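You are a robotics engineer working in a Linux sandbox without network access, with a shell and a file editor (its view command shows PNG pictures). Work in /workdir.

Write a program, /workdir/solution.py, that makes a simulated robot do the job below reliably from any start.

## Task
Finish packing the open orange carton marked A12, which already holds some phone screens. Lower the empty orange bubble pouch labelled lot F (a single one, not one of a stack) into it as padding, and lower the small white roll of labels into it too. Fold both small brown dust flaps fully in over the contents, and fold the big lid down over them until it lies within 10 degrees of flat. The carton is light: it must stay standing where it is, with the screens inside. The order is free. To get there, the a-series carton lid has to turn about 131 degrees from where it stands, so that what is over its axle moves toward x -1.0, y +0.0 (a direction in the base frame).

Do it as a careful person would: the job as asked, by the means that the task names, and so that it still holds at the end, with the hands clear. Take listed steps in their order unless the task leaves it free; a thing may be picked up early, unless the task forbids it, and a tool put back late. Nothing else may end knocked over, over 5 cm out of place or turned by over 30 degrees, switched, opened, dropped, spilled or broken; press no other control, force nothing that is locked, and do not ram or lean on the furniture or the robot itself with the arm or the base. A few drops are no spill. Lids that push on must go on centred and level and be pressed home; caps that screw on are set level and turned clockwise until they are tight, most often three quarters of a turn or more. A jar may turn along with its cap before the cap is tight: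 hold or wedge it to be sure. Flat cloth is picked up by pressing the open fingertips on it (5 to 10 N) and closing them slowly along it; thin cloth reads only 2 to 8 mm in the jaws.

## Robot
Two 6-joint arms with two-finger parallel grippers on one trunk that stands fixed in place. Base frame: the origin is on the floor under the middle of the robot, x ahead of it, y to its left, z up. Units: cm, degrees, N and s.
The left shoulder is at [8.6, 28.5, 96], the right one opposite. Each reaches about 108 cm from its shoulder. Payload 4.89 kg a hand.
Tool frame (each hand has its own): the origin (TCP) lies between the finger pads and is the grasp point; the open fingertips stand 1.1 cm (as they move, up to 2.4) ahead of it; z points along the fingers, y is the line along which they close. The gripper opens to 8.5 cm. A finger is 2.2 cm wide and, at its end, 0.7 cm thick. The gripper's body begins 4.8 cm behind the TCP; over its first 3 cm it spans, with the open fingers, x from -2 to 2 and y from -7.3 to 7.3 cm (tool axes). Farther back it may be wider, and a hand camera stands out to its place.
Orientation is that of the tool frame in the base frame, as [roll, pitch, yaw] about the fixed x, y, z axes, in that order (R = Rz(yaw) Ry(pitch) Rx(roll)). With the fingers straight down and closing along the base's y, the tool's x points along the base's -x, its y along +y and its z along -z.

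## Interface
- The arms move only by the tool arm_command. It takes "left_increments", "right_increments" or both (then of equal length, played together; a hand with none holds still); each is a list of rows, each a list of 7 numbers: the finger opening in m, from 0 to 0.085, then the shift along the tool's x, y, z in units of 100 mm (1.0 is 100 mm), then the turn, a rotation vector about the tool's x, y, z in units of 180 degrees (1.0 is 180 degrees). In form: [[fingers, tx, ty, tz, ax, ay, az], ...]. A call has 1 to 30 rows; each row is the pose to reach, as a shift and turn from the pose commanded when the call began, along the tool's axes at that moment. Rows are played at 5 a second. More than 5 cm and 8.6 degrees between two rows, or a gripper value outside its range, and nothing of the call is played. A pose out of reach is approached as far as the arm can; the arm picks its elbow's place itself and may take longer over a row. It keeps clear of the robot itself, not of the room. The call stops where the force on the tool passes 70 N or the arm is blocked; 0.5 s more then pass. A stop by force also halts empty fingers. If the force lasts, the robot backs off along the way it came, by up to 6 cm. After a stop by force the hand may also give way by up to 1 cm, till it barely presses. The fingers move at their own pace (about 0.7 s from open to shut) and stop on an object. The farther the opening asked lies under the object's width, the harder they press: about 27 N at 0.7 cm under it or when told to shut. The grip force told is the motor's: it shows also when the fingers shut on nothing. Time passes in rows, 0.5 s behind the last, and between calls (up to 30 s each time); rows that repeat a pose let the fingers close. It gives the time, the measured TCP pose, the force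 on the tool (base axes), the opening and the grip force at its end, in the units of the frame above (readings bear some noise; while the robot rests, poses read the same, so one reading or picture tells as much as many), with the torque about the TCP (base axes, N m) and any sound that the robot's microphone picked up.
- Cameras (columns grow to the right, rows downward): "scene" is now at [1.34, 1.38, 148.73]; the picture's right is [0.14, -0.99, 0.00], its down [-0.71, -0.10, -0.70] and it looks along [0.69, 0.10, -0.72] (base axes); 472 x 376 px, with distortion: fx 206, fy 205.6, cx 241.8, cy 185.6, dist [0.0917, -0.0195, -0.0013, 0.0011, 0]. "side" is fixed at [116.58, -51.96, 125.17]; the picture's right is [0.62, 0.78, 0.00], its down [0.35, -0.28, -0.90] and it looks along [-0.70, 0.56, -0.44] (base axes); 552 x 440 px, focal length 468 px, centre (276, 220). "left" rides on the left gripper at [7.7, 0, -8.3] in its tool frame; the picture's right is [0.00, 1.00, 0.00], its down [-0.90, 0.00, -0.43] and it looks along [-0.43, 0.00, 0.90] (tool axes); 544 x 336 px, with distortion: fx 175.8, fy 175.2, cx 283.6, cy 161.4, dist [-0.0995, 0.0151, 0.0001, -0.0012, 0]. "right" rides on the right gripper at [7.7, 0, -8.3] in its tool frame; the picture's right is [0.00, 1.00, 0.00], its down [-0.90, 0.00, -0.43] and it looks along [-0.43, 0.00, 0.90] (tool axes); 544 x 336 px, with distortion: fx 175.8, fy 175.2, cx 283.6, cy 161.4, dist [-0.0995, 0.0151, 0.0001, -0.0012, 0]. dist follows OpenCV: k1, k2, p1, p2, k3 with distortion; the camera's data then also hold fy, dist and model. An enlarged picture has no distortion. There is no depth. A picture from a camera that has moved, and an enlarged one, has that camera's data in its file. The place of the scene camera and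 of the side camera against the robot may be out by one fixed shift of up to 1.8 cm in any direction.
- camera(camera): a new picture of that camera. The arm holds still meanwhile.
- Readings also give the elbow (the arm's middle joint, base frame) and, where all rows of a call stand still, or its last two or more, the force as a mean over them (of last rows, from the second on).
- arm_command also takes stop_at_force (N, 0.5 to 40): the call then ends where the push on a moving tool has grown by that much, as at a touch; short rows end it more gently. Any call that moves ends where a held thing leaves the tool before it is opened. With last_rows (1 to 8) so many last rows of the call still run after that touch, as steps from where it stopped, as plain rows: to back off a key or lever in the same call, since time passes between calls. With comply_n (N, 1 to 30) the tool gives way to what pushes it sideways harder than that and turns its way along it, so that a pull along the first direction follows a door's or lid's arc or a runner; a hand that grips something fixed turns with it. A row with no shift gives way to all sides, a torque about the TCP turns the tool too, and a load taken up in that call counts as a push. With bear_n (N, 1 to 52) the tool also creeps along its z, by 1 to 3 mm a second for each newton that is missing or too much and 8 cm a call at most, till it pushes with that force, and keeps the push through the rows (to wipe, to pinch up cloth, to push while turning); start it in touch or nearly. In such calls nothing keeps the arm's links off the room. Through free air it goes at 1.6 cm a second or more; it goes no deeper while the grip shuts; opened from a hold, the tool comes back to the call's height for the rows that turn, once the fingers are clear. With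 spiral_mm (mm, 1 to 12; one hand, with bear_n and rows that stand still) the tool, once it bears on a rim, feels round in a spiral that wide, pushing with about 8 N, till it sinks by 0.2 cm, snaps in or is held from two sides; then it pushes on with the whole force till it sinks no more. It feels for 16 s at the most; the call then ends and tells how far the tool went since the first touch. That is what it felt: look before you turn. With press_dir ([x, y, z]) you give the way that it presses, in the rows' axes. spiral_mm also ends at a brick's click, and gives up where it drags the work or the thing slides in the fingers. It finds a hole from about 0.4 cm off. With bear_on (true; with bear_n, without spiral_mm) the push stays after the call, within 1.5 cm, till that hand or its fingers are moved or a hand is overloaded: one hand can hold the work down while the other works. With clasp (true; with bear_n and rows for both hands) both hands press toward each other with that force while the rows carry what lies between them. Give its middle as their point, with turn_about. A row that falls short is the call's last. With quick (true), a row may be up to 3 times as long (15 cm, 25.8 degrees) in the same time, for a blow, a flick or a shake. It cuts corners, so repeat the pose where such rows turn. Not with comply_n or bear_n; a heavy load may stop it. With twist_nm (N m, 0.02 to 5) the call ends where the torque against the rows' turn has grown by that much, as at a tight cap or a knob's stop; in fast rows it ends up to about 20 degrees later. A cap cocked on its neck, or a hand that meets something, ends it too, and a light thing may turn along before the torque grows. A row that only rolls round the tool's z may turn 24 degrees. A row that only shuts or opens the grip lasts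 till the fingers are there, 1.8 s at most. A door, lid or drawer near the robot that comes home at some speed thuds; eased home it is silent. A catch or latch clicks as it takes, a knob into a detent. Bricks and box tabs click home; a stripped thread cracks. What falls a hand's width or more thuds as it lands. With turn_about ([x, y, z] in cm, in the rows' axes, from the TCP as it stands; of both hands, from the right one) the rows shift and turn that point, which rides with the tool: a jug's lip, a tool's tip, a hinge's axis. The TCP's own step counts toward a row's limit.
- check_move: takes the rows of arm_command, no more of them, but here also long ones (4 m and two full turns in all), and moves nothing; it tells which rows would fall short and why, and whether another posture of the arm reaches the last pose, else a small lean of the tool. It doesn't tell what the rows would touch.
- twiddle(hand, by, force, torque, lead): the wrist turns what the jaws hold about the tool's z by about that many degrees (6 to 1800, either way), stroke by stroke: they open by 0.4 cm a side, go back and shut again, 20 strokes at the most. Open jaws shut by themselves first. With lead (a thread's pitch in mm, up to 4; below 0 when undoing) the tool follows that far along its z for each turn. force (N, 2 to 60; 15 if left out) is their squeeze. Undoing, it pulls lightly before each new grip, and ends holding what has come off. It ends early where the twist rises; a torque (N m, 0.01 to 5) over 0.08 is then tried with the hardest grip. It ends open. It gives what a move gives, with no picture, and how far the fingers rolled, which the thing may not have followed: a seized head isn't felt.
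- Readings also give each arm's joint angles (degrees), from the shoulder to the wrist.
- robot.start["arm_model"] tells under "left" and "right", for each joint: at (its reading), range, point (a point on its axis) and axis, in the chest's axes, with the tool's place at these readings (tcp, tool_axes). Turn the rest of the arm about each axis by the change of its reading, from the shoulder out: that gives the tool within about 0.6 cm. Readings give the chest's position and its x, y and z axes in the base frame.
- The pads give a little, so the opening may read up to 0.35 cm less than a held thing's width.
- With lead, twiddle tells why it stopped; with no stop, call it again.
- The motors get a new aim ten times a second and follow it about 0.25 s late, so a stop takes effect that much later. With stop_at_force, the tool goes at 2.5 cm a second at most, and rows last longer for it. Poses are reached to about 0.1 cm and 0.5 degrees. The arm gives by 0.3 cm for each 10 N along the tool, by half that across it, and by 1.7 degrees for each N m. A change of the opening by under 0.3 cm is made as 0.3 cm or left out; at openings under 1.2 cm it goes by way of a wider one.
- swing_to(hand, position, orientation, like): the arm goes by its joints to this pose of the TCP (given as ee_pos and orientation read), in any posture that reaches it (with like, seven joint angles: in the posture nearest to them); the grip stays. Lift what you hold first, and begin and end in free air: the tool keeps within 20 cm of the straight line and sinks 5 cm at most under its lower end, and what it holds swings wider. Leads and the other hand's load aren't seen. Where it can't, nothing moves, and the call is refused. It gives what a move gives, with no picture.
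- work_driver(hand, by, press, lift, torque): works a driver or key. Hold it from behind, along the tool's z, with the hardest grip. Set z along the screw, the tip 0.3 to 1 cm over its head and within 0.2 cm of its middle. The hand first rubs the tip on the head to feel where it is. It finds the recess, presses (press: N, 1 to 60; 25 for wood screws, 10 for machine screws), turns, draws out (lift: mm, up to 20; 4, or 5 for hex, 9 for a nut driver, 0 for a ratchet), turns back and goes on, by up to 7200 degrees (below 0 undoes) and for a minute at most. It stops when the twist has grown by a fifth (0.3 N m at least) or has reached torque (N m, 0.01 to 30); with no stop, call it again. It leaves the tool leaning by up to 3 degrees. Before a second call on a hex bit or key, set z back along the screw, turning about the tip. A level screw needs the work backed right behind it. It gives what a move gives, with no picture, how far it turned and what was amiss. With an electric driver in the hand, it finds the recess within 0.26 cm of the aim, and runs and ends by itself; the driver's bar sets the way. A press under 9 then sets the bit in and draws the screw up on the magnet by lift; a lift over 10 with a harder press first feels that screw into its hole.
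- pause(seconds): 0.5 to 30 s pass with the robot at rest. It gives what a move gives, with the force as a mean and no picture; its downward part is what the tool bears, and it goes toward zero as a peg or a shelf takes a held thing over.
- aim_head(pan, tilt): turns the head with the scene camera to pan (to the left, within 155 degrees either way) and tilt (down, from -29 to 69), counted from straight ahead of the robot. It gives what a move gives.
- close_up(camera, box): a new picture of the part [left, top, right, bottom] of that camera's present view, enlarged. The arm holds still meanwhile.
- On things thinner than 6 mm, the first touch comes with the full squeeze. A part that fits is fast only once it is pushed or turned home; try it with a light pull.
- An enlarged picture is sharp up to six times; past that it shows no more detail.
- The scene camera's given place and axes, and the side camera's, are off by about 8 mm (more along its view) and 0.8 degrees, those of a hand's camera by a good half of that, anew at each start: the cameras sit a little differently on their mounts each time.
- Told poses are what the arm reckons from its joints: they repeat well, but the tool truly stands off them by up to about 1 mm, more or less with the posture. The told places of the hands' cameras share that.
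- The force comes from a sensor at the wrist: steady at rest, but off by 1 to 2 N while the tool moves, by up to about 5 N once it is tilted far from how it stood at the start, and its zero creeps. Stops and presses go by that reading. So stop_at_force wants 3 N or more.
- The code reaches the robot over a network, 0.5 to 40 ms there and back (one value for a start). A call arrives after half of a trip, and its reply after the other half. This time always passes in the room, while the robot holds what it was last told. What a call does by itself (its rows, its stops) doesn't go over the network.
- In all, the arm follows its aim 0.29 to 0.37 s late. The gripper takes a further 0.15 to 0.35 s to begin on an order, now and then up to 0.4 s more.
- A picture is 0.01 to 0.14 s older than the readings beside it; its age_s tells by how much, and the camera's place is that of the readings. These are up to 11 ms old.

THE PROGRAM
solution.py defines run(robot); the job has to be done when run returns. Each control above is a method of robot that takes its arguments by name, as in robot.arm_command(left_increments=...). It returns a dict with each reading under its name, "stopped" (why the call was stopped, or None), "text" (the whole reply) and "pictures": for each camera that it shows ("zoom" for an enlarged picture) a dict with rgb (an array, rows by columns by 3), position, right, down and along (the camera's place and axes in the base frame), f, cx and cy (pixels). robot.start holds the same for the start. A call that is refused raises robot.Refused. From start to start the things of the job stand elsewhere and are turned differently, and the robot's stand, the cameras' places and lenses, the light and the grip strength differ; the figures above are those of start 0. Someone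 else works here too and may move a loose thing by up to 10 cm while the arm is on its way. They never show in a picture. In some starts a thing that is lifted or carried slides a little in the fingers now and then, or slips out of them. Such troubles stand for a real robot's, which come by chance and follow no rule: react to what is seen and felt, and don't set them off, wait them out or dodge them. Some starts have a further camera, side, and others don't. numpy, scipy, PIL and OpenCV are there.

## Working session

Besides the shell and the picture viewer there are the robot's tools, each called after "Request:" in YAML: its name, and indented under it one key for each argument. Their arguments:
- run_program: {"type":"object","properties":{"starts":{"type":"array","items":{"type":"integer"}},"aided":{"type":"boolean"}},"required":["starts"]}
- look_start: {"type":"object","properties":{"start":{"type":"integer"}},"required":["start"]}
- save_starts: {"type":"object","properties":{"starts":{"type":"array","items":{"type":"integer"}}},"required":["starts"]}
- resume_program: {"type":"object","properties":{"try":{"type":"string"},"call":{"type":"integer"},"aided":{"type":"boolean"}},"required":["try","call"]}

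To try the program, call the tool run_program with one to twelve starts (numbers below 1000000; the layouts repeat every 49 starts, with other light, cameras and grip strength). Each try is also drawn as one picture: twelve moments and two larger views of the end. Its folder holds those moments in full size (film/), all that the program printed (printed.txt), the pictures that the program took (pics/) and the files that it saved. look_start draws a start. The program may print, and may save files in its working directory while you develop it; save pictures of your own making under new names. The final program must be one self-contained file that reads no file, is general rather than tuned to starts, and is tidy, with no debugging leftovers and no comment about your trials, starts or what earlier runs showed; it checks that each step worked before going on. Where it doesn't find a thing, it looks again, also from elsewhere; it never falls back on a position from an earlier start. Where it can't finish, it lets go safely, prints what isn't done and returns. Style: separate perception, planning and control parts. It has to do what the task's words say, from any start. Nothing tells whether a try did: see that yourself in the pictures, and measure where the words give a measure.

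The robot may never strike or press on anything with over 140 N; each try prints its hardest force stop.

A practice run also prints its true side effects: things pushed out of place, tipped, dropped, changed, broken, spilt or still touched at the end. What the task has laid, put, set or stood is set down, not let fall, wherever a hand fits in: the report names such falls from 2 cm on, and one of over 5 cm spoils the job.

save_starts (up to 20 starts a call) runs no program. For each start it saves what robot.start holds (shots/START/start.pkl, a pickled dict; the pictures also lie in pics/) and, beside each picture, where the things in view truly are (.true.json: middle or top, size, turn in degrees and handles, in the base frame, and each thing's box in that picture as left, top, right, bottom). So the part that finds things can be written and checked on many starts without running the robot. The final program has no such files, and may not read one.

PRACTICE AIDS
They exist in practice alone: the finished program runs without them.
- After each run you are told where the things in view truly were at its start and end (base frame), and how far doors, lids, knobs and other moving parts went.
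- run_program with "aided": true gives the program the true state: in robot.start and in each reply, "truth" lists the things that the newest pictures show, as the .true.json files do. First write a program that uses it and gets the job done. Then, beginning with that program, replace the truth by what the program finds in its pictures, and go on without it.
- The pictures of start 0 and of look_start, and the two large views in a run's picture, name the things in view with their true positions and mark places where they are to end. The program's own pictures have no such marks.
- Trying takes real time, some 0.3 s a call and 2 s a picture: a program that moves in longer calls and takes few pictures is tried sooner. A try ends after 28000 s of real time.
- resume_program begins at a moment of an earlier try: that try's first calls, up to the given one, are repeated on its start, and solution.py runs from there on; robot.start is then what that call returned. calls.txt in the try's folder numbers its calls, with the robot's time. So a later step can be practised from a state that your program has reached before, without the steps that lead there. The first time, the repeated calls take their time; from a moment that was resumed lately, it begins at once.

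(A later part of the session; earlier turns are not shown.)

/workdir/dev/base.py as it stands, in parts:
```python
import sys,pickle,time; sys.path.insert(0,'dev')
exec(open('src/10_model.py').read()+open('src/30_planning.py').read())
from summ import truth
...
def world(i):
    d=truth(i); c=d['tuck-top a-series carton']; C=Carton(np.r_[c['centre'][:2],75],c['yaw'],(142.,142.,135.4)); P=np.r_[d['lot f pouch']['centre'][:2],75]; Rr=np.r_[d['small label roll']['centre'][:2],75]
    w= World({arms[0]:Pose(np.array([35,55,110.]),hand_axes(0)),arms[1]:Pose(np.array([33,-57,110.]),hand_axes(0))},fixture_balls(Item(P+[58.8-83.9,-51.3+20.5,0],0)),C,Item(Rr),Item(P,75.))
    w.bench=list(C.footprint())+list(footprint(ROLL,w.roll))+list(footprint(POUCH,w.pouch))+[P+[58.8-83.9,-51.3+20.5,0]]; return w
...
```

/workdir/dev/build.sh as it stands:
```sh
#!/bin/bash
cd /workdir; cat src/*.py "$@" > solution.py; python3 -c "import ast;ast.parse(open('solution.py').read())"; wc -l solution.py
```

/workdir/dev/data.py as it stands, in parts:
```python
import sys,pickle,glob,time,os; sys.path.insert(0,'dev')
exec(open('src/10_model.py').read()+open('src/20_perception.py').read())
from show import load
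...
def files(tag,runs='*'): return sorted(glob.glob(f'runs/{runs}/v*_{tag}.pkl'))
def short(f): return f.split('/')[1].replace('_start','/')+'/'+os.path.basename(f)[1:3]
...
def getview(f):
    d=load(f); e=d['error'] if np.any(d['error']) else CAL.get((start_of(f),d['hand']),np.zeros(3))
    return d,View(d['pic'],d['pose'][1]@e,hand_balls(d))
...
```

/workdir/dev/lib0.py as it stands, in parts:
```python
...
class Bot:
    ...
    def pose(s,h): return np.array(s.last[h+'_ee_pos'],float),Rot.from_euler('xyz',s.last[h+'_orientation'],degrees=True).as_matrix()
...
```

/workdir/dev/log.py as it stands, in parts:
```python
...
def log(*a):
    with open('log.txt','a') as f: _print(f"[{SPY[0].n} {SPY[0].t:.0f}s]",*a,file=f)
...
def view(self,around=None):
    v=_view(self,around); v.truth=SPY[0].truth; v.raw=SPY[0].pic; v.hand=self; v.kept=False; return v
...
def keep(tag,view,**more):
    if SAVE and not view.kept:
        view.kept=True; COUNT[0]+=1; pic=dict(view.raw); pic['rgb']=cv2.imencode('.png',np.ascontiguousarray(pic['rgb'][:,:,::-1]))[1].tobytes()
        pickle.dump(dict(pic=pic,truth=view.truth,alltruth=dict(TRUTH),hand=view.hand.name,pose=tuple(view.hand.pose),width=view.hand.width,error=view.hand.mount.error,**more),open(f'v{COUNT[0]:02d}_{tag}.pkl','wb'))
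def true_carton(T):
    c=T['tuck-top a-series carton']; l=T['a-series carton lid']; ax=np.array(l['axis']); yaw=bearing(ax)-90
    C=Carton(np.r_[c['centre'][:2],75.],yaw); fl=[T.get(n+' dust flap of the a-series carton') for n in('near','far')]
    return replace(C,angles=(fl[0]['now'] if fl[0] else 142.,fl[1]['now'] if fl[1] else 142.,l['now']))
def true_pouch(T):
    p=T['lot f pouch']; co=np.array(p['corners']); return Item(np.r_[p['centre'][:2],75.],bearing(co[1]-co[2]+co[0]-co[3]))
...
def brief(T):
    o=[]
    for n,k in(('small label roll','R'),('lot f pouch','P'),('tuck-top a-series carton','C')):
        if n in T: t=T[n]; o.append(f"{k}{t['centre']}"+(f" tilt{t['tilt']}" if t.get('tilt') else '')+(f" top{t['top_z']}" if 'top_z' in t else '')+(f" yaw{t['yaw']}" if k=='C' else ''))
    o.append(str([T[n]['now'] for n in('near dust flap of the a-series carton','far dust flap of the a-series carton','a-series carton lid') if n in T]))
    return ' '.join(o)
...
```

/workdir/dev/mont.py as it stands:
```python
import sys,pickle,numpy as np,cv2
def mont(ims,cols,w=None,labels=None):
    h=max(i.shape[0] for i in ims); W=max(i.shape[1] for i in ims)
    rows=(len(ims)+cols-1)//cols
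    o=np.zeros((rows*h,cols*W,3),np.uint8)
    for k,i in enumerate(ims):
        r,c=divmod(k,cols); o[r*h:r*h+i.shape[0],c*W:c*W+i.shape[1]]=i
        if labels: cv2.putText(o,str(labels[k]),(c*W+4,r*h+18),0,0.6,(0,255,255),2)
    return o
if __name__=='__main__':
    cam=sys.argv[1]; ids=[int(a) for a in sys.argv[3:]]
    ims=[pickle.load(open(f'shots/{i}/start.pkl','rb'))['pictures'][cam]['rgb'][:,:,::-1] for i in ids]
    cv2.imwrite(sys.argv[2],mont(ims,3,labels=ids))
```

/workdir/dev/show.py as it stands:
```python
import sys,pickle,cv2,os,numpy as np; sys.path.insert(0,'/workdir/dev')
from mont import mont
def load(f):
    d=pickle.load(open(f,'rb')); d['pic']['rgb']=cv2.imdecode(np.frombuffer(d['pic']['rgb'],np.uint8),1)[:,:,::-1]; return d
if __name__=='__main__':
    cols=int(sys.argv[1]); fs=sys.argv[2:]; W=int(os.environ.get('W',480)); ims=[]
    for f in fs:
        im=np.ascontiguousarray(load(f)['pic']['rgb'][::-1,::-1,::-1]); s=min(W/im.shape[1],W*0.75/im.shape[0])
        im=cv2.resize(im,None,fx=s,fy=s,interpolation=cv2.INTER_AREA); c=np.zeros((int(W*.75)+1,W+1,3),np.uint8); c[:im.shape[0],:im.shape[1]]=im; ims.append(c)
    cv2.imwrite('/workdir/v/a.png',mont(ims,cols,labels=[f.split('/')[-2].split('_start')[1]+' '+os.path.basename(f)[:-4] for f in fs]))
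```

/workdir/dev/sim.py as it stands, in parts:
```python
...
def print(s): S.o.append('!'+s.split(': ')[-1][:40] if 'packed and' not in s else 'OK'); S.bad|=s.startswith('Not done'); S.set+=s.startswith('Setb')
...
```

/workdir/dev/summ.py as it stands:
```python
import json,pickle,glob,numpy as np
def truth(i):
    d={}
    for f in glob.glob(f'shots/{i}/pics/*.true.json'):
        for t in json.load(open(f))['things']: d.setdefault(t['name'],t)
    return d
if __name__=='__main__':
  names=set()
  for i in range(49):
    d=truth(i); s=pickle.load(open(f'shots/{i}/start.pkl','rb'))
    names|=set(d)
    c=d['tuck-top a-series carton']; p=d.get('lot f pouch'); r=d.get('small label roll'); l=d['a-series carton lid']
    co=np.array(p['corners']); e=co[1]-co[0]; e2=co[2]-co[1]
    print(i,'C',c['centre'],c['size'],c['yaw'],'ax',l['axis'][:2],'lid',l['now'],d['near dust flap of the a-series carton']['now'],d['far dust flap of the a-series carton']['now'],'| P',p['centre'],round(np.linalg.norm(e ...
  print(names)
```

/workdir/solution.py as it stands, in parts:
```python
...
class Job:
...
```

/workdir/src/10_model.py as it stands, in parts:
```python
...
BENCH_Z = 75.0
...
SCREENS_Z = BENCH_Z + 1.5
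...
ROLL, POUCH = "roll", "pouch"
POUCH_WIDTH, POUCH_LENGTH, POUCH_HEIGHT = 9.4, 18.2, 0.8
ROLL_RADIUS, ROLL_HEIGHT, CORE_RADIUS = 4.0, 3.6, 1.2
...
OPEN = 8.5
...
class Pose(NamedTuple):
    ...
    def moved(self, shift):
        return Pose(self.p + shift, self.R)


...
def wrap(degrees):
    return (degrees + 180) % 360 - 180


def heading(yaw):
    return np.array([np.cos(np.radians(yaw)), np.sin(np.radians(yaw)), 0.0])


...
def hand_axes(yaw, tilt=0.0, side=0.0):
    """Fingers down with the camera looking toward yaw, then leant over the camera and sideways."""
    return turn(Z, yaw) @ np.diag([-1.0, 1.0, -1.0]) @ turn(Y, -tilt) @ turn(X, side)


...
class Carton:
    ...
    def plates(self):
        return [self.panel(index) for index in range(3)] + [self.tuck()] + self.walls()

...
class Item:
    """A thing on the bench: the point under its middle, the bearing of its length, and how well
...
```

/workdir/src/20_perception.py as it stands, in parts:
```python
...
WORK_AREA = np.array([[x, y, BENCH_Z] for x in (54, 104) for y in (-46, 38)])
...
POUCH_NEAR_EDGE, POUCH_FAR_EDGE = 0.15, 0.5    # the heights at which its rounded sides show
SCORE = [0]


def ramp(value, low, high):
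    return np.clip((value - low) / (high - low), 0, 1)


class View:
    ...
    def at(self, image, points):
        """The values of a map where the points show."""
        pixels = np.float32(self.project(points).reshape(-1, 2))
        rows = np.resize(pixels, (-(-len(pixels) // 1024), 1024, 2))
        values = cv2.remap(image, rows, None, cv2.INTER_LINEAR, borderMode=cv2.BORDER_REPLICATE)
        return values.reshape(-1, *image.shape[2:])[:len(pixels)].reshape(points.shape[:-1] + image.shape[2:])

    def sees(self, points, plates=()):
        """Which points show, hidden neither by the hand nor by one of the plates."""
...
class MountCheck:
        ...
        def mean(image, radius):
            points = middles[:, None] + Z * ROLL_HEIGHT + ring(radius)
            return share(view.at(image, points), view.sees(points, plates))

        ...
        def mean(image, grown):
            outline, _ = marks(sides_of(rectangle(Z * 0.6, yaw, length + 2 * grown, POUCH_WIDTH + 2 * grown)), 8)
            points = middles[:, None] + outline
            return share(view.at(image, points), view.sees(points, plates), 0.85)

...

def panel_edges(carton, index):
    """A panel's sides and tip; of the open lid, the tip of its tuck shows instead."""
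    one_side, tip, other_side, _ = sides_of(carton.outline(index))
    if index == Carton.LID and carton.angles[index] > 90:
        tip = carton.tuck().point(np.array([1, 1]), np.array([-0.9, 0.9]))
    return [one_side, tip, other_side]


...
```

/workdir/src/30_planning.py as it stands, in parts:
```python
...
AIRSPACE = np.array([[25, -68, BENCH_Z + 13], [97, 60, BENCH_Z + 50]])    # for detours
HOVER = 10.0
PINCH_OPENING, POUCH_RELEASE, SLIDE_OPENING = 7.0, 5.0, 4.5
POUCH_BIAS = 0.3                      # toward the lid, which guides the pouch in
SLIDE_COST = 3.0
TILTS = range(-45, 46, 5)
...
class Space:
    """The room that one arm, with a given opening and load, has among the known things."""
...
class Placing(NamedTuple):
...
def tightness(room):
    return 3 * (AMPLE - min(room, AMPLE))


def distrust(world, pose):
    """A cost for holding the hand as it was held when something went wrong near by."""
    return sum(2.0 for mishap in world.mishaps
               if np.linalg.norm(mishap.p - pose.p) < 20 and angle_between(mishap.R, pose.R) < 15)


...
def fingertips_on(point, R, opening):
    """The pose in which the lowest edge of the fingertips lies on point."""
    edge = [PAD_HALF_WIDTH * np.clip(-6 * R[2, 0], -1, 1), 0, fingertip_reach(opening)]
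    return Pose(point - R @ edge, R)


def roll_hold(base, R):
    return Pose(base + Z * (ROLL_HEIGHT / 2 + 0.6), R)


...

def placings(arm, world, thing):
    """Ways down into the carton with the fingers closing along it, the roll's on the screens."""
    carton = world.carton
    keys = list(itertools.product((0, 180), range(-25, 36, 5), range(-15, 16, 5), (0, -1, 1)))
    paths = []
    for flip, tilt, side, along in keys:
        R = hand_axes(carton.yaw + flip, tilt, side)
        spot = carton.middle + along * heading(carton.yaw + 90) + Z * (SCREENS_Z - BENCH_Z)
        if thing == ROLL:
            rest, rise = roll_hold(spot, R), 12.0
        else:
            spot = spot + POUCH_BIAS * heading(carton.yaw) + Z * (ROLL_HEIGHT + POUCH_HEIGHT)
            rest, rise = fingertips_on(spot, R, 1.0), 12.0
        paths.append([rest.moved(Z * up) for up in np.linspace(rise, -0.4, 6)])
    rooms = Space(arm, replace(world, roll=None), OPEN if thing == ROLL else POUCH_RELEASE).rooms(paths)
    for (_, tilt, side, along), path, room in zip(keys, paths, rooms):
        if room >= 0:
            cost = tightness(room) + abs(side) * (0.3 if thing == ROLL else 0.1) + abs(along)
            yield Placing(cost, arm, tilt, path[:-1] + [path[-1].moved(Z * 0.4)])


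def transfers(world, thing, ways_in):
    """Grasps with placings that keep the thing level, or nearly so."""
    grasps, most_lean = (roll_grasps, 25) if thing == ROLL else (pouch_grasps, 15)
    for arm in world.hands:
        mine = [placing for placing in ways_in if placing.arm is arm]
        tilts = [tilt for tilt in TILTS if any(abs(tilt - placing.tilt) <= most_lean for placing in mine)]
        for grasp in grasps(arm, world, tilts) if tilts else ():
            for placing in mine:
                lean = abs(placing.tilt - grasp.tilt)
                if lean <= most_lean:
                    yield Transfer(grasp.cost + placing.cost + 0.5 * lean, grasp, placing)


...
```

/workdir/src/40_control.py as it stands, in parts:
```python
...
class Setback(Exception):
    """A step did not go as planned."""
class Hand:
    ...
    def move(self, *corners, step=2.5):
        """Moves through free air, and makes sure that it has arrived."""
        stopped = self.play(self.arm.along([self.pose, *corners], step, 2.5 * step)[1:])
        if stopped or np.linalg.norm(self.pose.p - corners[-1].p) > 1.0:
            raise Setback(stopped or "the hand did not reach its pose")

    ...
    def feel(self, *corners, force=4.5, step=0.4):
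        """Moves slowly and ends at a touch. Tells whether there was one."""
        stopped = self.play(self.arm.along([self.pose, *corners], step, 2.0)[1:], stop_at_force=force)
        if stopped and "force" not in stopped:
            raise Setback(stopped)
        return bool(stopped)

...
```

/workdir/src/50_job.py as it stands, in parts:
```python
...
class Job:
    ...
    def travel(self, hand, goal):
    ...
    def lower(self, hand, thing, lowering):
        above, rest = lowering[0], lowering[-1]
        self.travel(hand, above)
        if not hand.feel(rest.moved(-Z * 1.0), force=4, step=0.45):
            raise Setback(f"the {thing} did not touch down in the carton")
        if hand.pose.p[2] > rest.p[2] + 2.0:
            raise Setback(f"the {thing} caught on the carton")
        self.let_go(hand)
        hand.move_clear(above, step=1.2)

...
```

```bash
cd /workdir; python3 - <<'EOF'
p='src/30_planning.py'; s=open(p).read()
a=s.index("def placings"); b=s.index("def transfers")
s=s[:a]+'''def placings(arm, world, thing):
    """Ways down into the carton with the fingers closing along it, the roll's on the screens."""
    carton = world.carton
    if thing == ROLL:
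        leeway = (0, -10, 10, 180, 170, 190), range(-25, 26, 5), (0, -1, 1, -2, 2)
    else:
        leeway = (0, 180), range(-15, 16, 5), (0, -1, 1)
    keys = list(itertools.product(range(-25, 36, 5), *leeway))
    paths = []
    for tilt, yaw, side, along in keys:
        R = hand_axes(carton.yaw + yaw, tilt, side)
        spot = carton.middle + along * heading(carton.yaw + 90) + Z * (SCREENS_Z - BENCH_Z)
        if thing == ROLL:
            rest = roll_hold(spot + Z * 0.85 * ROLL_RADIUS * abs(R[2, 1]), R)    # leaning, it lands on its edge
        else:
            rest = fingertips_on(spot + POUCH_BIAS * heading(carton.yaw) + Z * (ROLL_HEIGHT + POUCH_HEIGHT), R, 1.0)
        paths.append([rest.moved(Z * up) for up in np.linspace(DESCENT, -0.4, 6)])
    rooms = Space(arm, replace(world, roll=None), OPEN if thing == ROLL else POUCH_RELEASE).rooms(paths)
    for (tilt, yaw, side, along), path, room in zip(keys, paths, rooms):
        if room >= 0:
            cost = tightness(room) + abs(side) * (0.2 if thing == ROLL else 0.1) + abs(along) + (yaw % 180 != 0)
            yield Placing(cost + distrust(world, path[0]), arm, tilt, path[:-1] + [path[-1].moved(Z * 0.4)])


'''+s[b:]
s=s.replace("HOVER = 10.0\n","HOVER, DESCENT = 10.0, 12.0\n")
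open(p,'w').write(s)
p='src/50_job.py'; s=open(p).read()
s=s.replace("rest.p[2] + 2.0:","rest.p[2] + 2.5:")
open(p,'w').write(s)
EOF
export OMP_NUM_THREADS=1 OPENBLAS_NUM_THREADS=1; (timeout 560 python3 dev/sim.py 0 0-7 35 > v/s1.txt 2>&1 &  timeout 560 python3 dev/sim.py 0 0-3 44 > v/s2.txt 2>&1; wait); cut -c1-230 v/s1.txt v/s2.txt
nohup python3 dev/sim.py 1 10-13 $(seq 0 2 48) > v/m1.txt 2>&1 &
nohup python3 dev/sim.py 1 10-13 $(seq 1 2 47) > v/m2.txt 2>&1 &
```

```text
35/0 ok gap4.7 sl1.1 off4 t183 cpu10 L[-1.   0.5] r10.3  -40/  5>  78/  6/-25 [slide r 1.4    0/ 40 (-18, -3)] r 2.0  165/-15>  93/-15/-10 Fr7 Fl0 Fl1 OK
35/1 ok gap2.6 sl1.3 off4 t182 cpu10 L[-0.2 -0.2] r 8.8    0/  5>  77/  6/-25 [slide r 1.2  -15/ 35 (-15, -3)] r 2.8  165/-15>  90/-15/  0 Fr7 Fl0 Fl1 OK
35/2 ok gap1.9 sl1.0 off4 t182 cpu10 L[ 0.3 -0.8] r 6.8  -20/  0>  80/  0/-10 [slide r 1.1  -15/ 30 (-15, -3)] r 1.0  165/-15>  90/-15/  0 Fr7 Fl0 Fl1 OK
35/3 ok gap2.7 sl1.2 off4 t184 cpu10 L[-0.1 -0.5] r 8.4    0/  5>  88/  6/-25 [slide r 1.2  -15/ 35 (-15, -3)] r 1.6  165/-15>  90/-15/  0 Fr6 Fl0 Fl1 OK
35/4 ok gap4.3 sl1.0 off4 t183 cpu10 L[-1.4 -0.2] r 9.0  -20/  5>  78/  6/-25 [slide r 1.4    0/ 40 (-18, -3)] r 3.4  166/-10>  93/-11/-15 Fr7 Fl0 Fl1 OK
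35/5 ok gap2.2 sl1.2 off4 t180 cpu10 L[ 0.5 -0.5] r 7.5    0/  5>  88/  6/-25 [slide r 1.1  -15/ 30 (-15, -3)] r 1.5  165/-15>  91/-15/ -5 Fr7 Fl0 Fl1 OK
35/6 ok gap4.2 sl1.5 off4 t182 cpu9 L[-0.4  0.7] r 9.5  -20/  5>  78/  6/-25 [slide r 1.2  -15/ 35 (-15, -3)] r 5.1  165/-15>  92/-11/-15 Fr7 Fl0 Fl1 OK
35/7 ok gap4.7 sl1.4 off5 t184 cpu9 L[-0.6  1.2] r11.1  -40/  5>  77/  6/-25 [slide r 1.3  -15/ 35 (-18, -3)] r 2.2  165/-15>  93/-15/-10 Fr7 Fl0 Fl1 OK
44/0 ok gap2.2 sl1.0 off5 t268 cpu57 L[0.6 0.1] [slide r 1.2   45/ 35 (-3, -3)] r 7.2   20/ 10>-168/ 10/ 10 [slide r 2.2  105/ 45 (0, -9)] [slide r 4.6  -30/ 45 (-15, 0)] r 5.7  165/-20> 180/-15/  0 Fl0 Fr2 Fl0 OK
44/1 ok gap2.2 sl0.9 off6 t261 cpu61 L[-0.2 -0. ] r12.1   40/ 20>-166/ 21/  9 [slide r 2.2  105/ 45 (0, -9)] [slide r 4.5  -30/ 45 (-18, 0)] r 2.6  165/-15>-180/-15/  0 Fl0 Fr2 Fl0 OK
44/2 ok gap2.1 sl0.5 off4 t290 cpu47 L[ 0.2 -0.2] [slide r 1.4   30/ 40 (-3, -3)] l 5.6    0/ 10>-179/ 10/  5 [slide r 2.2  105/ 45 (0, -9)] [slide r 4.5  -30/ 45 (-15, 0)] r 5.6  165/-20> 180/-15/  0 Fl0 Fr2 Fl1 OK
44/3 ok gap1.2 sl0.5 off4 t270 cpu40 L[1.4 1.5] [slide r 1.2   45/ 35 (-3, -3)] l 6.0    0/ 10>-179/ 10/  5 [slide r 3.4  -75/-55 (0, -9)] [slide r 5.4  -75/-55 (-15, 0)] r 6.1  165/-20>-180/-15/  0 Fl0 Fr3 Fl1 OK
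```

```bash
cd /workdir; cat > dev/exp.py <<'EOF'
_lower=Job.lower; DONE=[]
def lower(self,hand,thing,lowering):
    if thing==POUCH and not DONE:
        DONE.append(1); above,rest=lowering[0],lowering[-1]; self.travel(hand,above); keep('held',hand.view())
        for off in (0.7,-0.7,1.3,-1.3,-2.0):
            d=off*heading(self.world.carton.yaw); hand.move(above.moved(d))
            t=hand.feel(rest.moved(d-Z),force=4,step=.45); v=hand.view(); keep('held',v); log('EXP',off,t,hand.pose.p[2]-rest.p[2],brief(v.truth),v.truth.get('lot f pouch',{}).get('corners'))
            hand.move(above.moved(d),step=1.2)
        raise Setback('test')
    _lower(self,hand,thing,lowering)
Job.lower=lower
_steps=Job.steps
Job.steps=lambda self: _steps(self)[:3]
EOF
dev/build.sh dev/log.py dev/exp.py
```

```text
1649 solution.py
```

Request:
run_program:
  starts: [62]
  aided: true

```text
start 62: the program ran to its end; ended at 359 s after 192 calls; force stops 0; side effects: none; picture: runs/019_start62/film.png
truly, at the start (base frame, cm): lot f pouch middle [83.9, -15.5, 75.4]; tuck-top a-series carton middle [75.0, 15.0, 80.1], turned 0.0 degrees; small label roll middle [63.0, -5.3, 76.8], turned -91.0 degrees; near dust flap of the a-series carton middle [74.9, 3.7, 86.7], turned to 142.1 degrees (shut 0.0, open 150.0); far dust flap of the a-series carton middle [74.9, 26.3, 86.7], turned to 142.1 degrees (shut 0.0, open 150.0); a-series carton lid middle [83.7, 15.0, 88.9], turned to 135.4 degrees (shut 0.0, open 175.0); lamp head middle [80.1, -27.5, 128.8], turned to -72.0 degrees (shut 0.0, open -72.0); a-series carton tuck flap middle [86.6, 15.0, 93.3], turned to 18.0 degrees (shut 4.0, open 90.0); lot f phone screen middle [75.0, 15.0, 76.3], turned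 0.0 degrees
truly, at the end (base frame, cm): lot f pouch middle [80.8, -12.4, 76.6]; tuck-top a-series carton middle [74.9, 15.0, 80.1], turned 0.0 degrees; small label roll middle [75.2, 15.2, 78.2], turned -101.0 degrees; near dust flap of the a-series carton middle [74.8, 3.7, 86.7], turned to 142.4 degrees (shut 0.0, open 150.0); far dust flap of the a-series carton middle [74.8, 26.3, 86.7], turned to 142.2 degrees (shut 0.0, open 150.0); a-series carton lid middle [84.2, 15.0, 88.1], turned to 147.6 degrees (shut 0.0, open 175.0)
truly, parts that move: near dust flap of the a-series carton turns from 0 (shut) to 150 (open) degrees: 142.1 at the start, 142.1 to 142.4 on the way, 142.4 at the end; far dust flap of the a-series carton turns from 0 (shut) to 150 (open) degrees: 142.1 at the start, 142.1 to 142.3 on the way, 142.2 at the end; a-series carton lid turns from 0 (shut) to 175 (open) degrees: 135.4 at the start, 135.4 to 147.6 on the way, 147.6 at the end; lamp head turns from 0 (shut) to -72 (open) degrees: -72 at the start, -72 to -72 on the way, -72 at the end; a-series carton tuck flap turns from 4 (shut) to 90 (open) degrees: 18 at the start, 18 to 18 on the way, 18 at the end; lamp switch turns from -12 (shut) to 12 (open) degrees: 12 at the start, 12 to 12 on the way, 12 at the end; chair seat turns from 0 (shut) to 90 (open) degrees: 0 at the start, 0 to 0 on the way, 0 at the end
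Setback in lowering the pouch into the carton: test.
Setback in lowering the pouch into the carton: the pouch is not where it was.
Setback in lowering the pouch into the carton: the pouch cannot be found.
Setback in lowering the pouch into the carton: the pouch cannot be found.
Setback in lowering the pouch into the carton: the pouch cannot be found.
Setback in lowering the pouch into the carton: the pouch cannot be found.
Not done: lowering the pouch into the carton.
```

```bash
cd /workdir; sed -n '/plan pouch/,$p' runs/019_start62/log.txt | grep -v "feel left False" | cut -c1-270 | sed 's/R\[75[^P]*//' | head -44; ls runs/019_start62/*.pkl | head -22 | xargs -n1 basename | tr '\n' ' '; W=400 python3 dev/show.py 4 runs/019_start62/v{07,08,09,10,11,12,13,14,15,16,17,18}_*.pkl
```

```text
[28 69s] plan pouch left 2.4 [ 84.45 -15.67  77.72] -15/25/0 > [75.24 14.92 83.54] -0/25/0
[34 88s] pouch left [ 83.75 -15.7 ] 75.1 [ 0.81 18.38  9.39] ERR [-0.15 -0.2 ] 0.0
[37 95s]  feel left True [ 84.11 -15.78  77.38] goal [ 84.06 -15.78  76.52] F [ 0.  -0.2  1.4] w 7.04
[38 101s]  bear left [ 83.75 -15.74  78.13] [-0.1  0.1  6.8] 0.96
[39 102s]  fingers left 0 -> 0.96 [-0.1  0.1  6.8]
[46 117s]  feel left True [75.94 14.8  83.28] goal [75.94 14.92 82.54] F [-1.  -0.1  1.1] w 0.92
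[47 117s] EXP 0.7 True -0.25922370878939205 P[75.5, 14.8, 81.1] top84.6 C[75.0, 15.0, 80.1] yaw0.0 [142.1, 142.1, 145.1] [[78.0, 7.6, 79.3], [79.7, 21.0, 80.7], [70.6, 19.5, 80.0], [70.3, 10.8, 81.5]]
[50 128s]  feel left True [74.62 14.83 83.2 ] goal [74.54 14.92 82.54] F [ 0.7 -0.4  2.1] w 0.92
[51 128s] EXP -0.7 True -0.33922370878939034 P[74.5, 14.8, 81.1] top84.5 C[75.0, 15.0, 80.1] yaw0.0 [142.2, 142.2, 145.3] [[77.1, 7.7, 79.8], [79.2, 20.6, 80.2], [70.2, 20.2, 81.6], [70.2, 10.3, 82.2]]
[54 138s]  feel left True [76.52 14.97 83.29] goal [76.54 14.92 82.54] F [-1.5 -0.4  1.3] w 0.92
[55 138s] EXP 1.3 True -0.24922370878938693 P[76.1, 15.0, 81.2] top84.6 C[75.1, 15.0, 80.1] yaw0.0 [142.3, 142.3, 147.2] [[79.9, 21.0, 81.9], [71.4, 19.9, 80.4], [70.3, 11.4, 80.8], [78.6, 8.0, 79.1]]
[58 148s]  feel left True [73.98 14.87 83.24] goal [73.94 14.92 82.54] F [ 0.5 -0.1  2.3] w 0.92
[59 148s] EXP -1.3 True -0.2992237087893983 P[74.0, 14.9, 81.3] top84.5 C[75.0, 15.0, 80.1] yaw0.0 [142.4, 142.1, 147.3] [[76.5, 7.9, 79.8], [78.7, 20.4, 80.5], [70.2, 20.5, 82.1], [70.2, 9.9, 82.1]]
[62 159s]  feel left True [73.34 14.87 83.26] goal [73.24 14.92 82.54] F [0.5 0.  1.9] w 0.92
[63 159s] EXP -2.0 True -0.27922370878938807 P[73.5, 14.8, 81.2] top84.5 C[74.9, 15.0, 80.1] yaw0.0 [142.4, 142.2, 147.5] [[78.1, 20.4, 80.3], [70.1, 20.8, 82.1], [70.1, 9.2, 80.9], [76.4, 8.2, 80.2]]
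[64 162s] PRINT Setback in lowering the pouch into the carton: test.
[65 163s]  fingers left 0 -> 0.92 [-0.3  0.  -0.9]
[70 176s]  feel left True [ 83.78 -15.75  78.19] goal [ 83.75 -15.74  77.13] F [0.  0.1 2.1] w 0.92
[76 186s] carton left [74.93 15.03] 0.1 [144. 144. 148.] [0.54] ERR [0.03 0.03] 0.1 P[83.8, -15.9, 76.5] top79.2 C[74.9, 15.0, 80.1] yaw0.0 [142.4, 142.2, 147.6]
[76 186s] packed pouch False 0.0
[79 190s] pouch left None [ 0.4  18.2   9.82] 
[82 194s] pouch left [ 84.29 -18.71] 74.1 [ 0.52 18.21  8.83] ERR [ 0.49 -2.81] 2.5
[85 198s] pouch left None [ 0.43 18.17  8.74] 
[88 202s] pouch left None [ 0.38 18.25 10.01] 
[91 207s] pouch left None [ 0.29 18.21  9.24] 
[94 210s] pouch left [ 84.15 -18.77] 73.0 [ 0.48 18.19  8.78] ERR [ 0.35 -2.87] 1.4
[94 210s] plan pouch slide left 0.9 [ 84.35 -18.77  78.22] -45/25/0 [-3.  3.]
[98 219s] pouch left [ 84.19 -18.37] 72.7 [ 0.5  18.26  8.96] ERR [ 0.39 -2.47] 1.1
[101 227s]  feel left True [ 84.27 -18.44  77.91] goal [ 84.25 -18.43  77.02] F [-0.3  0.5  2.5] w 4.56
[102 229s]  bear left [ 81.28 -15.42  77.83] [ 0.7 -0.7  4.5] 4.56
[103 230s] plan pouch left 1.5 [ 81.65 -15.52  77.69] -17/20/0 > [75.48 14.41 83.45] 5/21/14
[107 234s] pouch left None [ 0.36 18.18  9.41] 
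[107 234s] PRINT Setback in lowering the pouch into the carton: the pouch is not where it was.
[110 239s] carton left [74.94 15.  ] 0.2 [143. 143. 148.] [0.53] ERR [0.04 0.  ] 0.2 P[80.8, -12.4, 76.6] top79.3 C[74.9, 15.0, 80.1] yaw0.0 [142.4, 142.2, 147.6]
[110 239s] packed pouch False 0.0
[113 243s] pouch left None [ 0.39 18.18  9.83] 
[116 247s] pouch left None [ 0.37 18.22  9.49] 
[119 252s] pouch left None [ 0.41 18.22  9.29] 
[122 255s] pouch left None [ 0.37 18.25 10.02] 
[125 261s] pouch left None [ 0.06 18.28  9.46] 
[128 264s] pouch left None [ 0.18 18.09  9.39] 
[128 264s] PRINT Setback in lowering the pouch into the carton: the pouch cannot be found.
[131 267s] carton left [74.95 15.04] 0.2 [143. 143. 147.] [0.53] ERR [0.05 0.04] 0.2 P[80.8, -12.4, 76.6] top79.3 C[74.9, 15.0, 80.1] yaw0.0 [142.4, 142.2, 147.6]
[131 267s] packed pouch False 0.0
v01_lamp.pkl v02_bench.pkl v03_carton.pkl v04_roll.pkl v05_carton.pkl v06_pouch.pkl v07_held.pkl v08_held.pkl v09_held.pkl v10_held.pkl v11_held.pkl v12_held.pkl v13_carton.pkl v14_pouch.pkl v15_pouch.pkl v16_pouch.pkl v17_pouch.pkl v18_pouch.pkl v19_pouch.pkl v20_pouch.pkl v21_pouch.pkl v22_carton.pkl 
```

View /workdir/v/a.png

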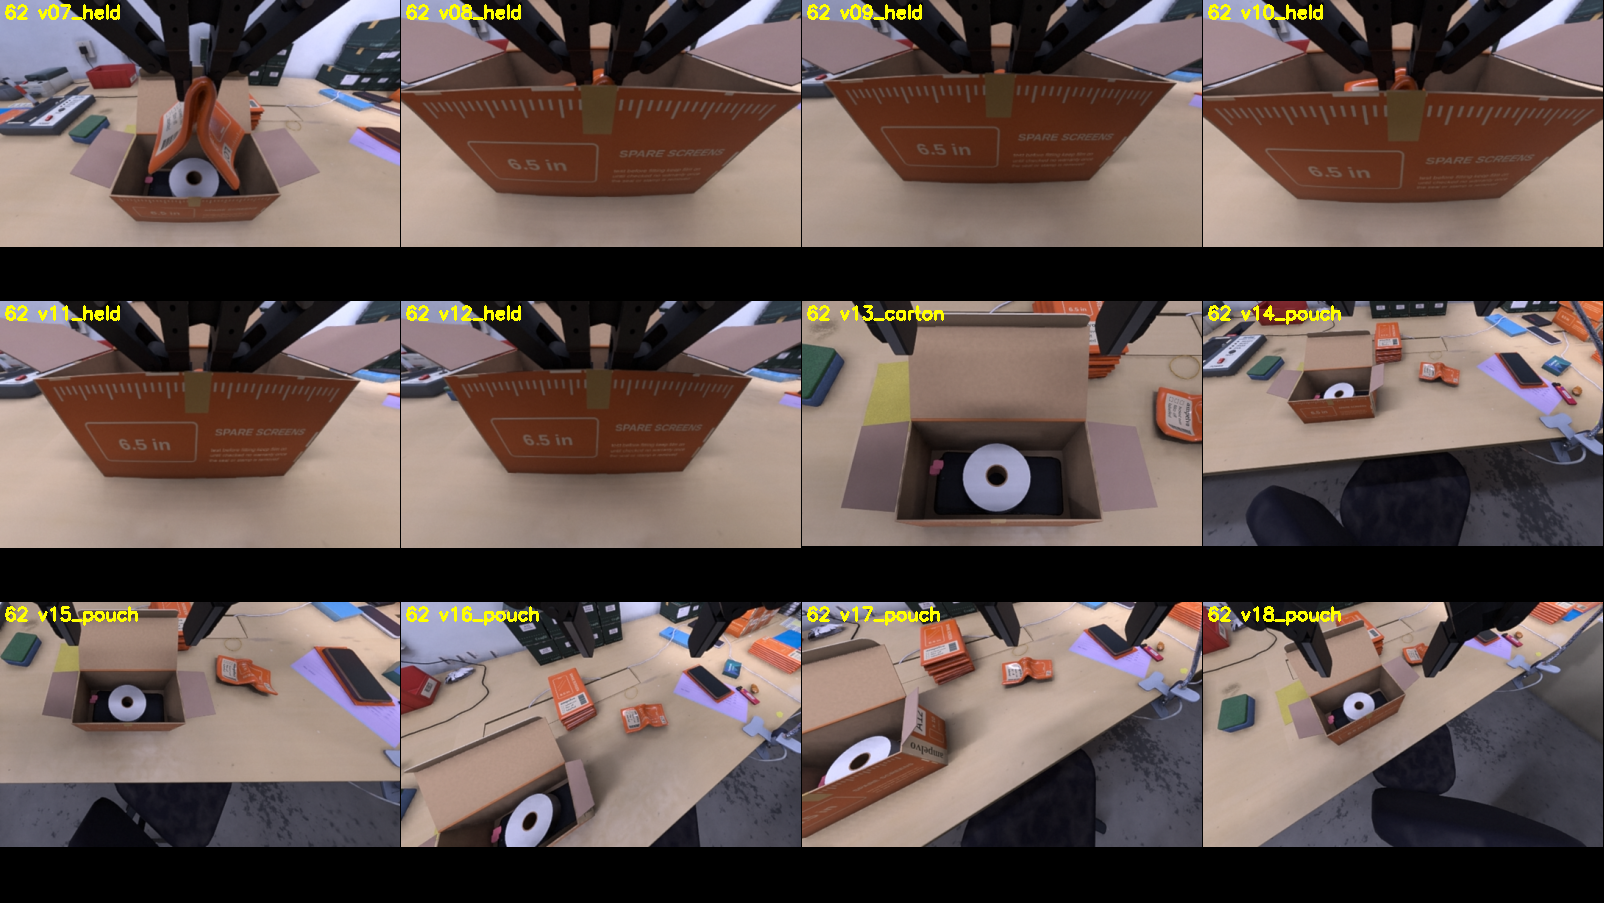

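```bash
cd /workdir; python3 - <<'EOF'
p='src/30_planning.py'; s=open(p).read()
s=s.replace("POUCH_BIAS = 0.3                      # toward the lid, which guides the pouch in\n","")
s=s.replace("spot + POUCH_BIAS * heading(carton.yaw) + Z *","spot + Z *")
open(p,'w').write(s)
p='src/20_perception.py'; s=open(p).read()
s=s.replace('''def panel_edges(''','''def find_creased_pouch(view, area, plates=()):
    """A pouch that has been pinched lies shorter and humped: an orange patch of about its size."""
    cell, corner = 0.2, np.min(area, axis=0) + Z * CREASED_HEIGHT
    rows, columns = np.indices((np.ptp(area, axis=0)[1::-1] / cell).astype(int))
    points = corner + cell * np.dstack([columns, rows, 0 * rows])
    seen = view.sees(points, plates)
    orange = np.uint8((view.at(view.orange, points) > 0.4) & seen)
    orange = cv2.morphologyEx(orange, cv2.MORPH_CLOSE, np.ones((7, 7), np.uint8))
    patches = []
    for contour in cv2.findContours(orange, cv2.RETR_EXTERNAL, cv2.CHAIN_APPROX_SIMPLE)[0]:
        middle, sides, yaw = cv2.minAreaRect(contour)
        width, length = cell * np.sort(sides)
        patch = cv2.fillConvexPoly(np.zeros_like(orange), cv2.convexHull(contour), 1)
        border = cv2.dilate(patch, np.ones((9, 9), np.uint8)) > patch
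        match = (ramp(abs(width - POUCH_WIDTH), 3, 1) * ramp(abs(length - 15), 6, 4) * seen[border].mean() ** 2
                 * ramp(view.at(view.dark, points[patch > 0]).mean(), 0.35, 0.15))
        patches.append(Item(np.r_[corner[:2] + cell * np.array(middle), BENCH_Z],
                            yaw + 90 * (sides[1] > sides[0]), match))
        if match>0.2: SCORE.append((match,width,length))
    return max((patch for patch in patches if patch.match > 0.45), key=lambda patch: patch.match, default=None)


def panel_edges(''')
s=s.replace("SCORE = [0]\n","CREASED_HEIGHT = 1.5\nSCORE = [0]\n")
open(p,'w').write(s)
EOF
cat > dev/t_cr.py <<'EOF'
exec(open('dev/data.py').read())
for f in files('pouch',sys.argv[1])+files('bench',sys.argv[1]):
    d,v=getview(f); A=d['alltruth']; T=true_carton(A); P=true_pouch(A); del SCORE[1:]
    if 'lot f pouch' not in d['truth']: continue
    p=find_creased_pouch(v,d.get('area',WORK_AREA),T.plates()); print(short(f),A['lot f pouch']['top_z'],np.array(SCORE[1:]).tolist() and np.array(SCORE[1:]).ravel(),p and (p.middle-P.middle)[:2],p and f"{wrap(2*(p.yaw-P.yaw))/2:.0f}",np.round(P.middle-v.position))
EOF
python3 dev/t_cr.py '019*' | head -24; python3 dev/t_cr.py '018*'; cat v/m1.txt v/m2.txt | wc -l;  grep -h -v " ok " v/m1.txt v/m2.txt | cut -c1-260
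```

```text
019/62/06 75.8 [ 1.    9.06 17.28] [-0.77  0.01] 0 [ 10.  -3. -16.]
019/62/14 79.2 [ 0.3  11.6  13.    1.    9.92 14.14] [ 0.72 -0.25] 1 [ 39. -15. -44.]
019/62/15 79.2 [ 1.    9.73 14.67] [ 0.52 -0.16] 2 [ 18. -31. -35.]
019/62/16 79.2 [ 0.46 11.47 12.9   1.    8.95 14.1 ] [ 0.25 -0.17] 0 [ 15. -11. -40.]
019/62/17 79.2 [ 1.    9.96 14.35] [ 0.72 -0.39] 0 [ 30.  -5. -32.]
019/62/18 79.2 [ 0.48  9.33 11.82] [1.18 1.59] 10 [ 23. -36. -35.]
019/62/19 79.2 [ 0.78  9.43 15.89] [ 0.53 -0.21] 3 [  8. -43. -32.]
019/62/20 79.2 [ 1.   10.19 13.92] [ 0.54 -0.4 ] 4 [ 10.  -8. -16.]
019/62/21 79.3 [ 0.85  8.1  15.97] [0.36 0.18] 0 [  9.  -1. -17.]
019/62/23 79.3 [ 0.3  11.6  13.    0.87  8.13 15.23] [ 0.46 -0.39] 3 [ 36. -11. -43.]
019/62/24 79.3 [ 0.67  8.05 15.83] [ 0.38 -0.44] 1 [ 15. -28. -35.]
019/62/25 79.3 [ 0.47 11.46 12.9   0.99  8.37 15.22] [ 0.35 -0.35] 0 [ 12.  -8. -40.]
019/62/26 79.3 [ 0.81  8.03 15.79] [ 0.46 -0.32] 1 [ 26.  -1. -32.]
019/62/27 79.3 [] None None [ 20. -33. -34.]
019/62/28 79.3 [ 0.27  7.59 17.96] None None [  5. -39. -32.]
019/62/30 79.3 [ 0.36 11.45 13.3   0.88  8.15 15.22] [ 0.54 -0.4 ] 2 [ 36. -11. -44.]
019/62/31 79.3 [ 0.67  8.03 15.78] [ 0.4  -0.44] 2 [ 15. -28. -35.]
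019/62/32 79.3 [ 0.48 11.45 12.89  1.    8.41 15.21] [ 0.32 -0.36] 1 [ 12.  -8. -40.]
019/62/33 79.3 [ 0.81  8.02 15.79] [ 0.38 -0.29] 2 [ 26.  -1. -32.]
019/62/34 79.3 [ 0.65  7.98 15.48] [ 0.44 -0.39] 2 [ 22. -28. -35.]
019/62/35 79.3 [] None None [  5. -23. -32.]
019/62/37 79.3 [ 0.29 11.6  13.    0.84  8.08 15.22] [ 0.5 -0.4] 2 [ 36. -11. -44.]
019/62/38 79.3 [ 0.68  8.05 15.92] [ 0.36 -0.48] 1 [ 15. -28. -35.]
019/62/39 79.3 [ 0.46 11.49 12.89  1.    8.41 15.21] [ 0.32 -0.36] 1 [ 12.  -8. -40.]
018/0/06 75.8 [ 1.    9.   17.42] [-0.81  0.75] -0 [  9. -14. -16.]
018/0/07 75.8 [ 1.    9.02 17.34] [-0.76  0.03] -0 [  9.  -2. -18.]
018/4/08 75.8 [ 0.77  8.92 17.34] [-0.53  0.3 ] 0 [  5. -10. -15.]
018/4/09 75.8 [ 1.    9.09 17.41] [-0.68 -0.21] 0 [  9.  -2. -18.]
018/44/03 75.8 [ 0.9   8.2  11.6   0.39  9.29 12.36] [10.8 16.7] 15 [ 22. -14. -35.]
018/44/04 75.8 [ 0.8   8.   12.6   0.69  9.49 12.56] [10.9 18.4] 15 [ 18.  -6. -32.]
018/44/09 75.8 [ 1.    9.   17.38] [ 0.16 -1.26] 0 [ -2.  16. -14.]
018/44/10 75.8 [ 1.    9.2  16.81] [-1.78  0.16] 0 [ 17.  -5. -10.]
018/44/11 75.8 [ 0.72  9.26 17.78] [ 0.3  -0.41] 0 [ -6.   2. -23.]
018/0/02 75.8 [ 1.    9.45 17.91] [-1.51  0.53] -1 [ 38. -19. -44.]
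018/35/02 75.8 [ 0.88  9.87 14.49] [-1.27 -1.27] 0 [ 44. -23. -44.]
018/4/02 75.8 [ 1.    9.65 18.11] [-1.01  0.39] 0 [ 44. -24. -44.]
018/44/02 75.8 [ 1.   9.  11.4] [10.4 16.4] 15 [ 43. -18. -44.]
144
5/12 set gap3.1 sl1.9 off4 t186 cpu28 L[-0.3 -0.2] r 0.0   20/ 10>  -0/ 10/  0 l 1.4  -15/ 20>  -0/ 20/  0 MOVED[ 2.9 -9. ] r 3.8  164/ 20>  -0/ 20/  0 !there is no free way for the arm. Fl0 OK
```

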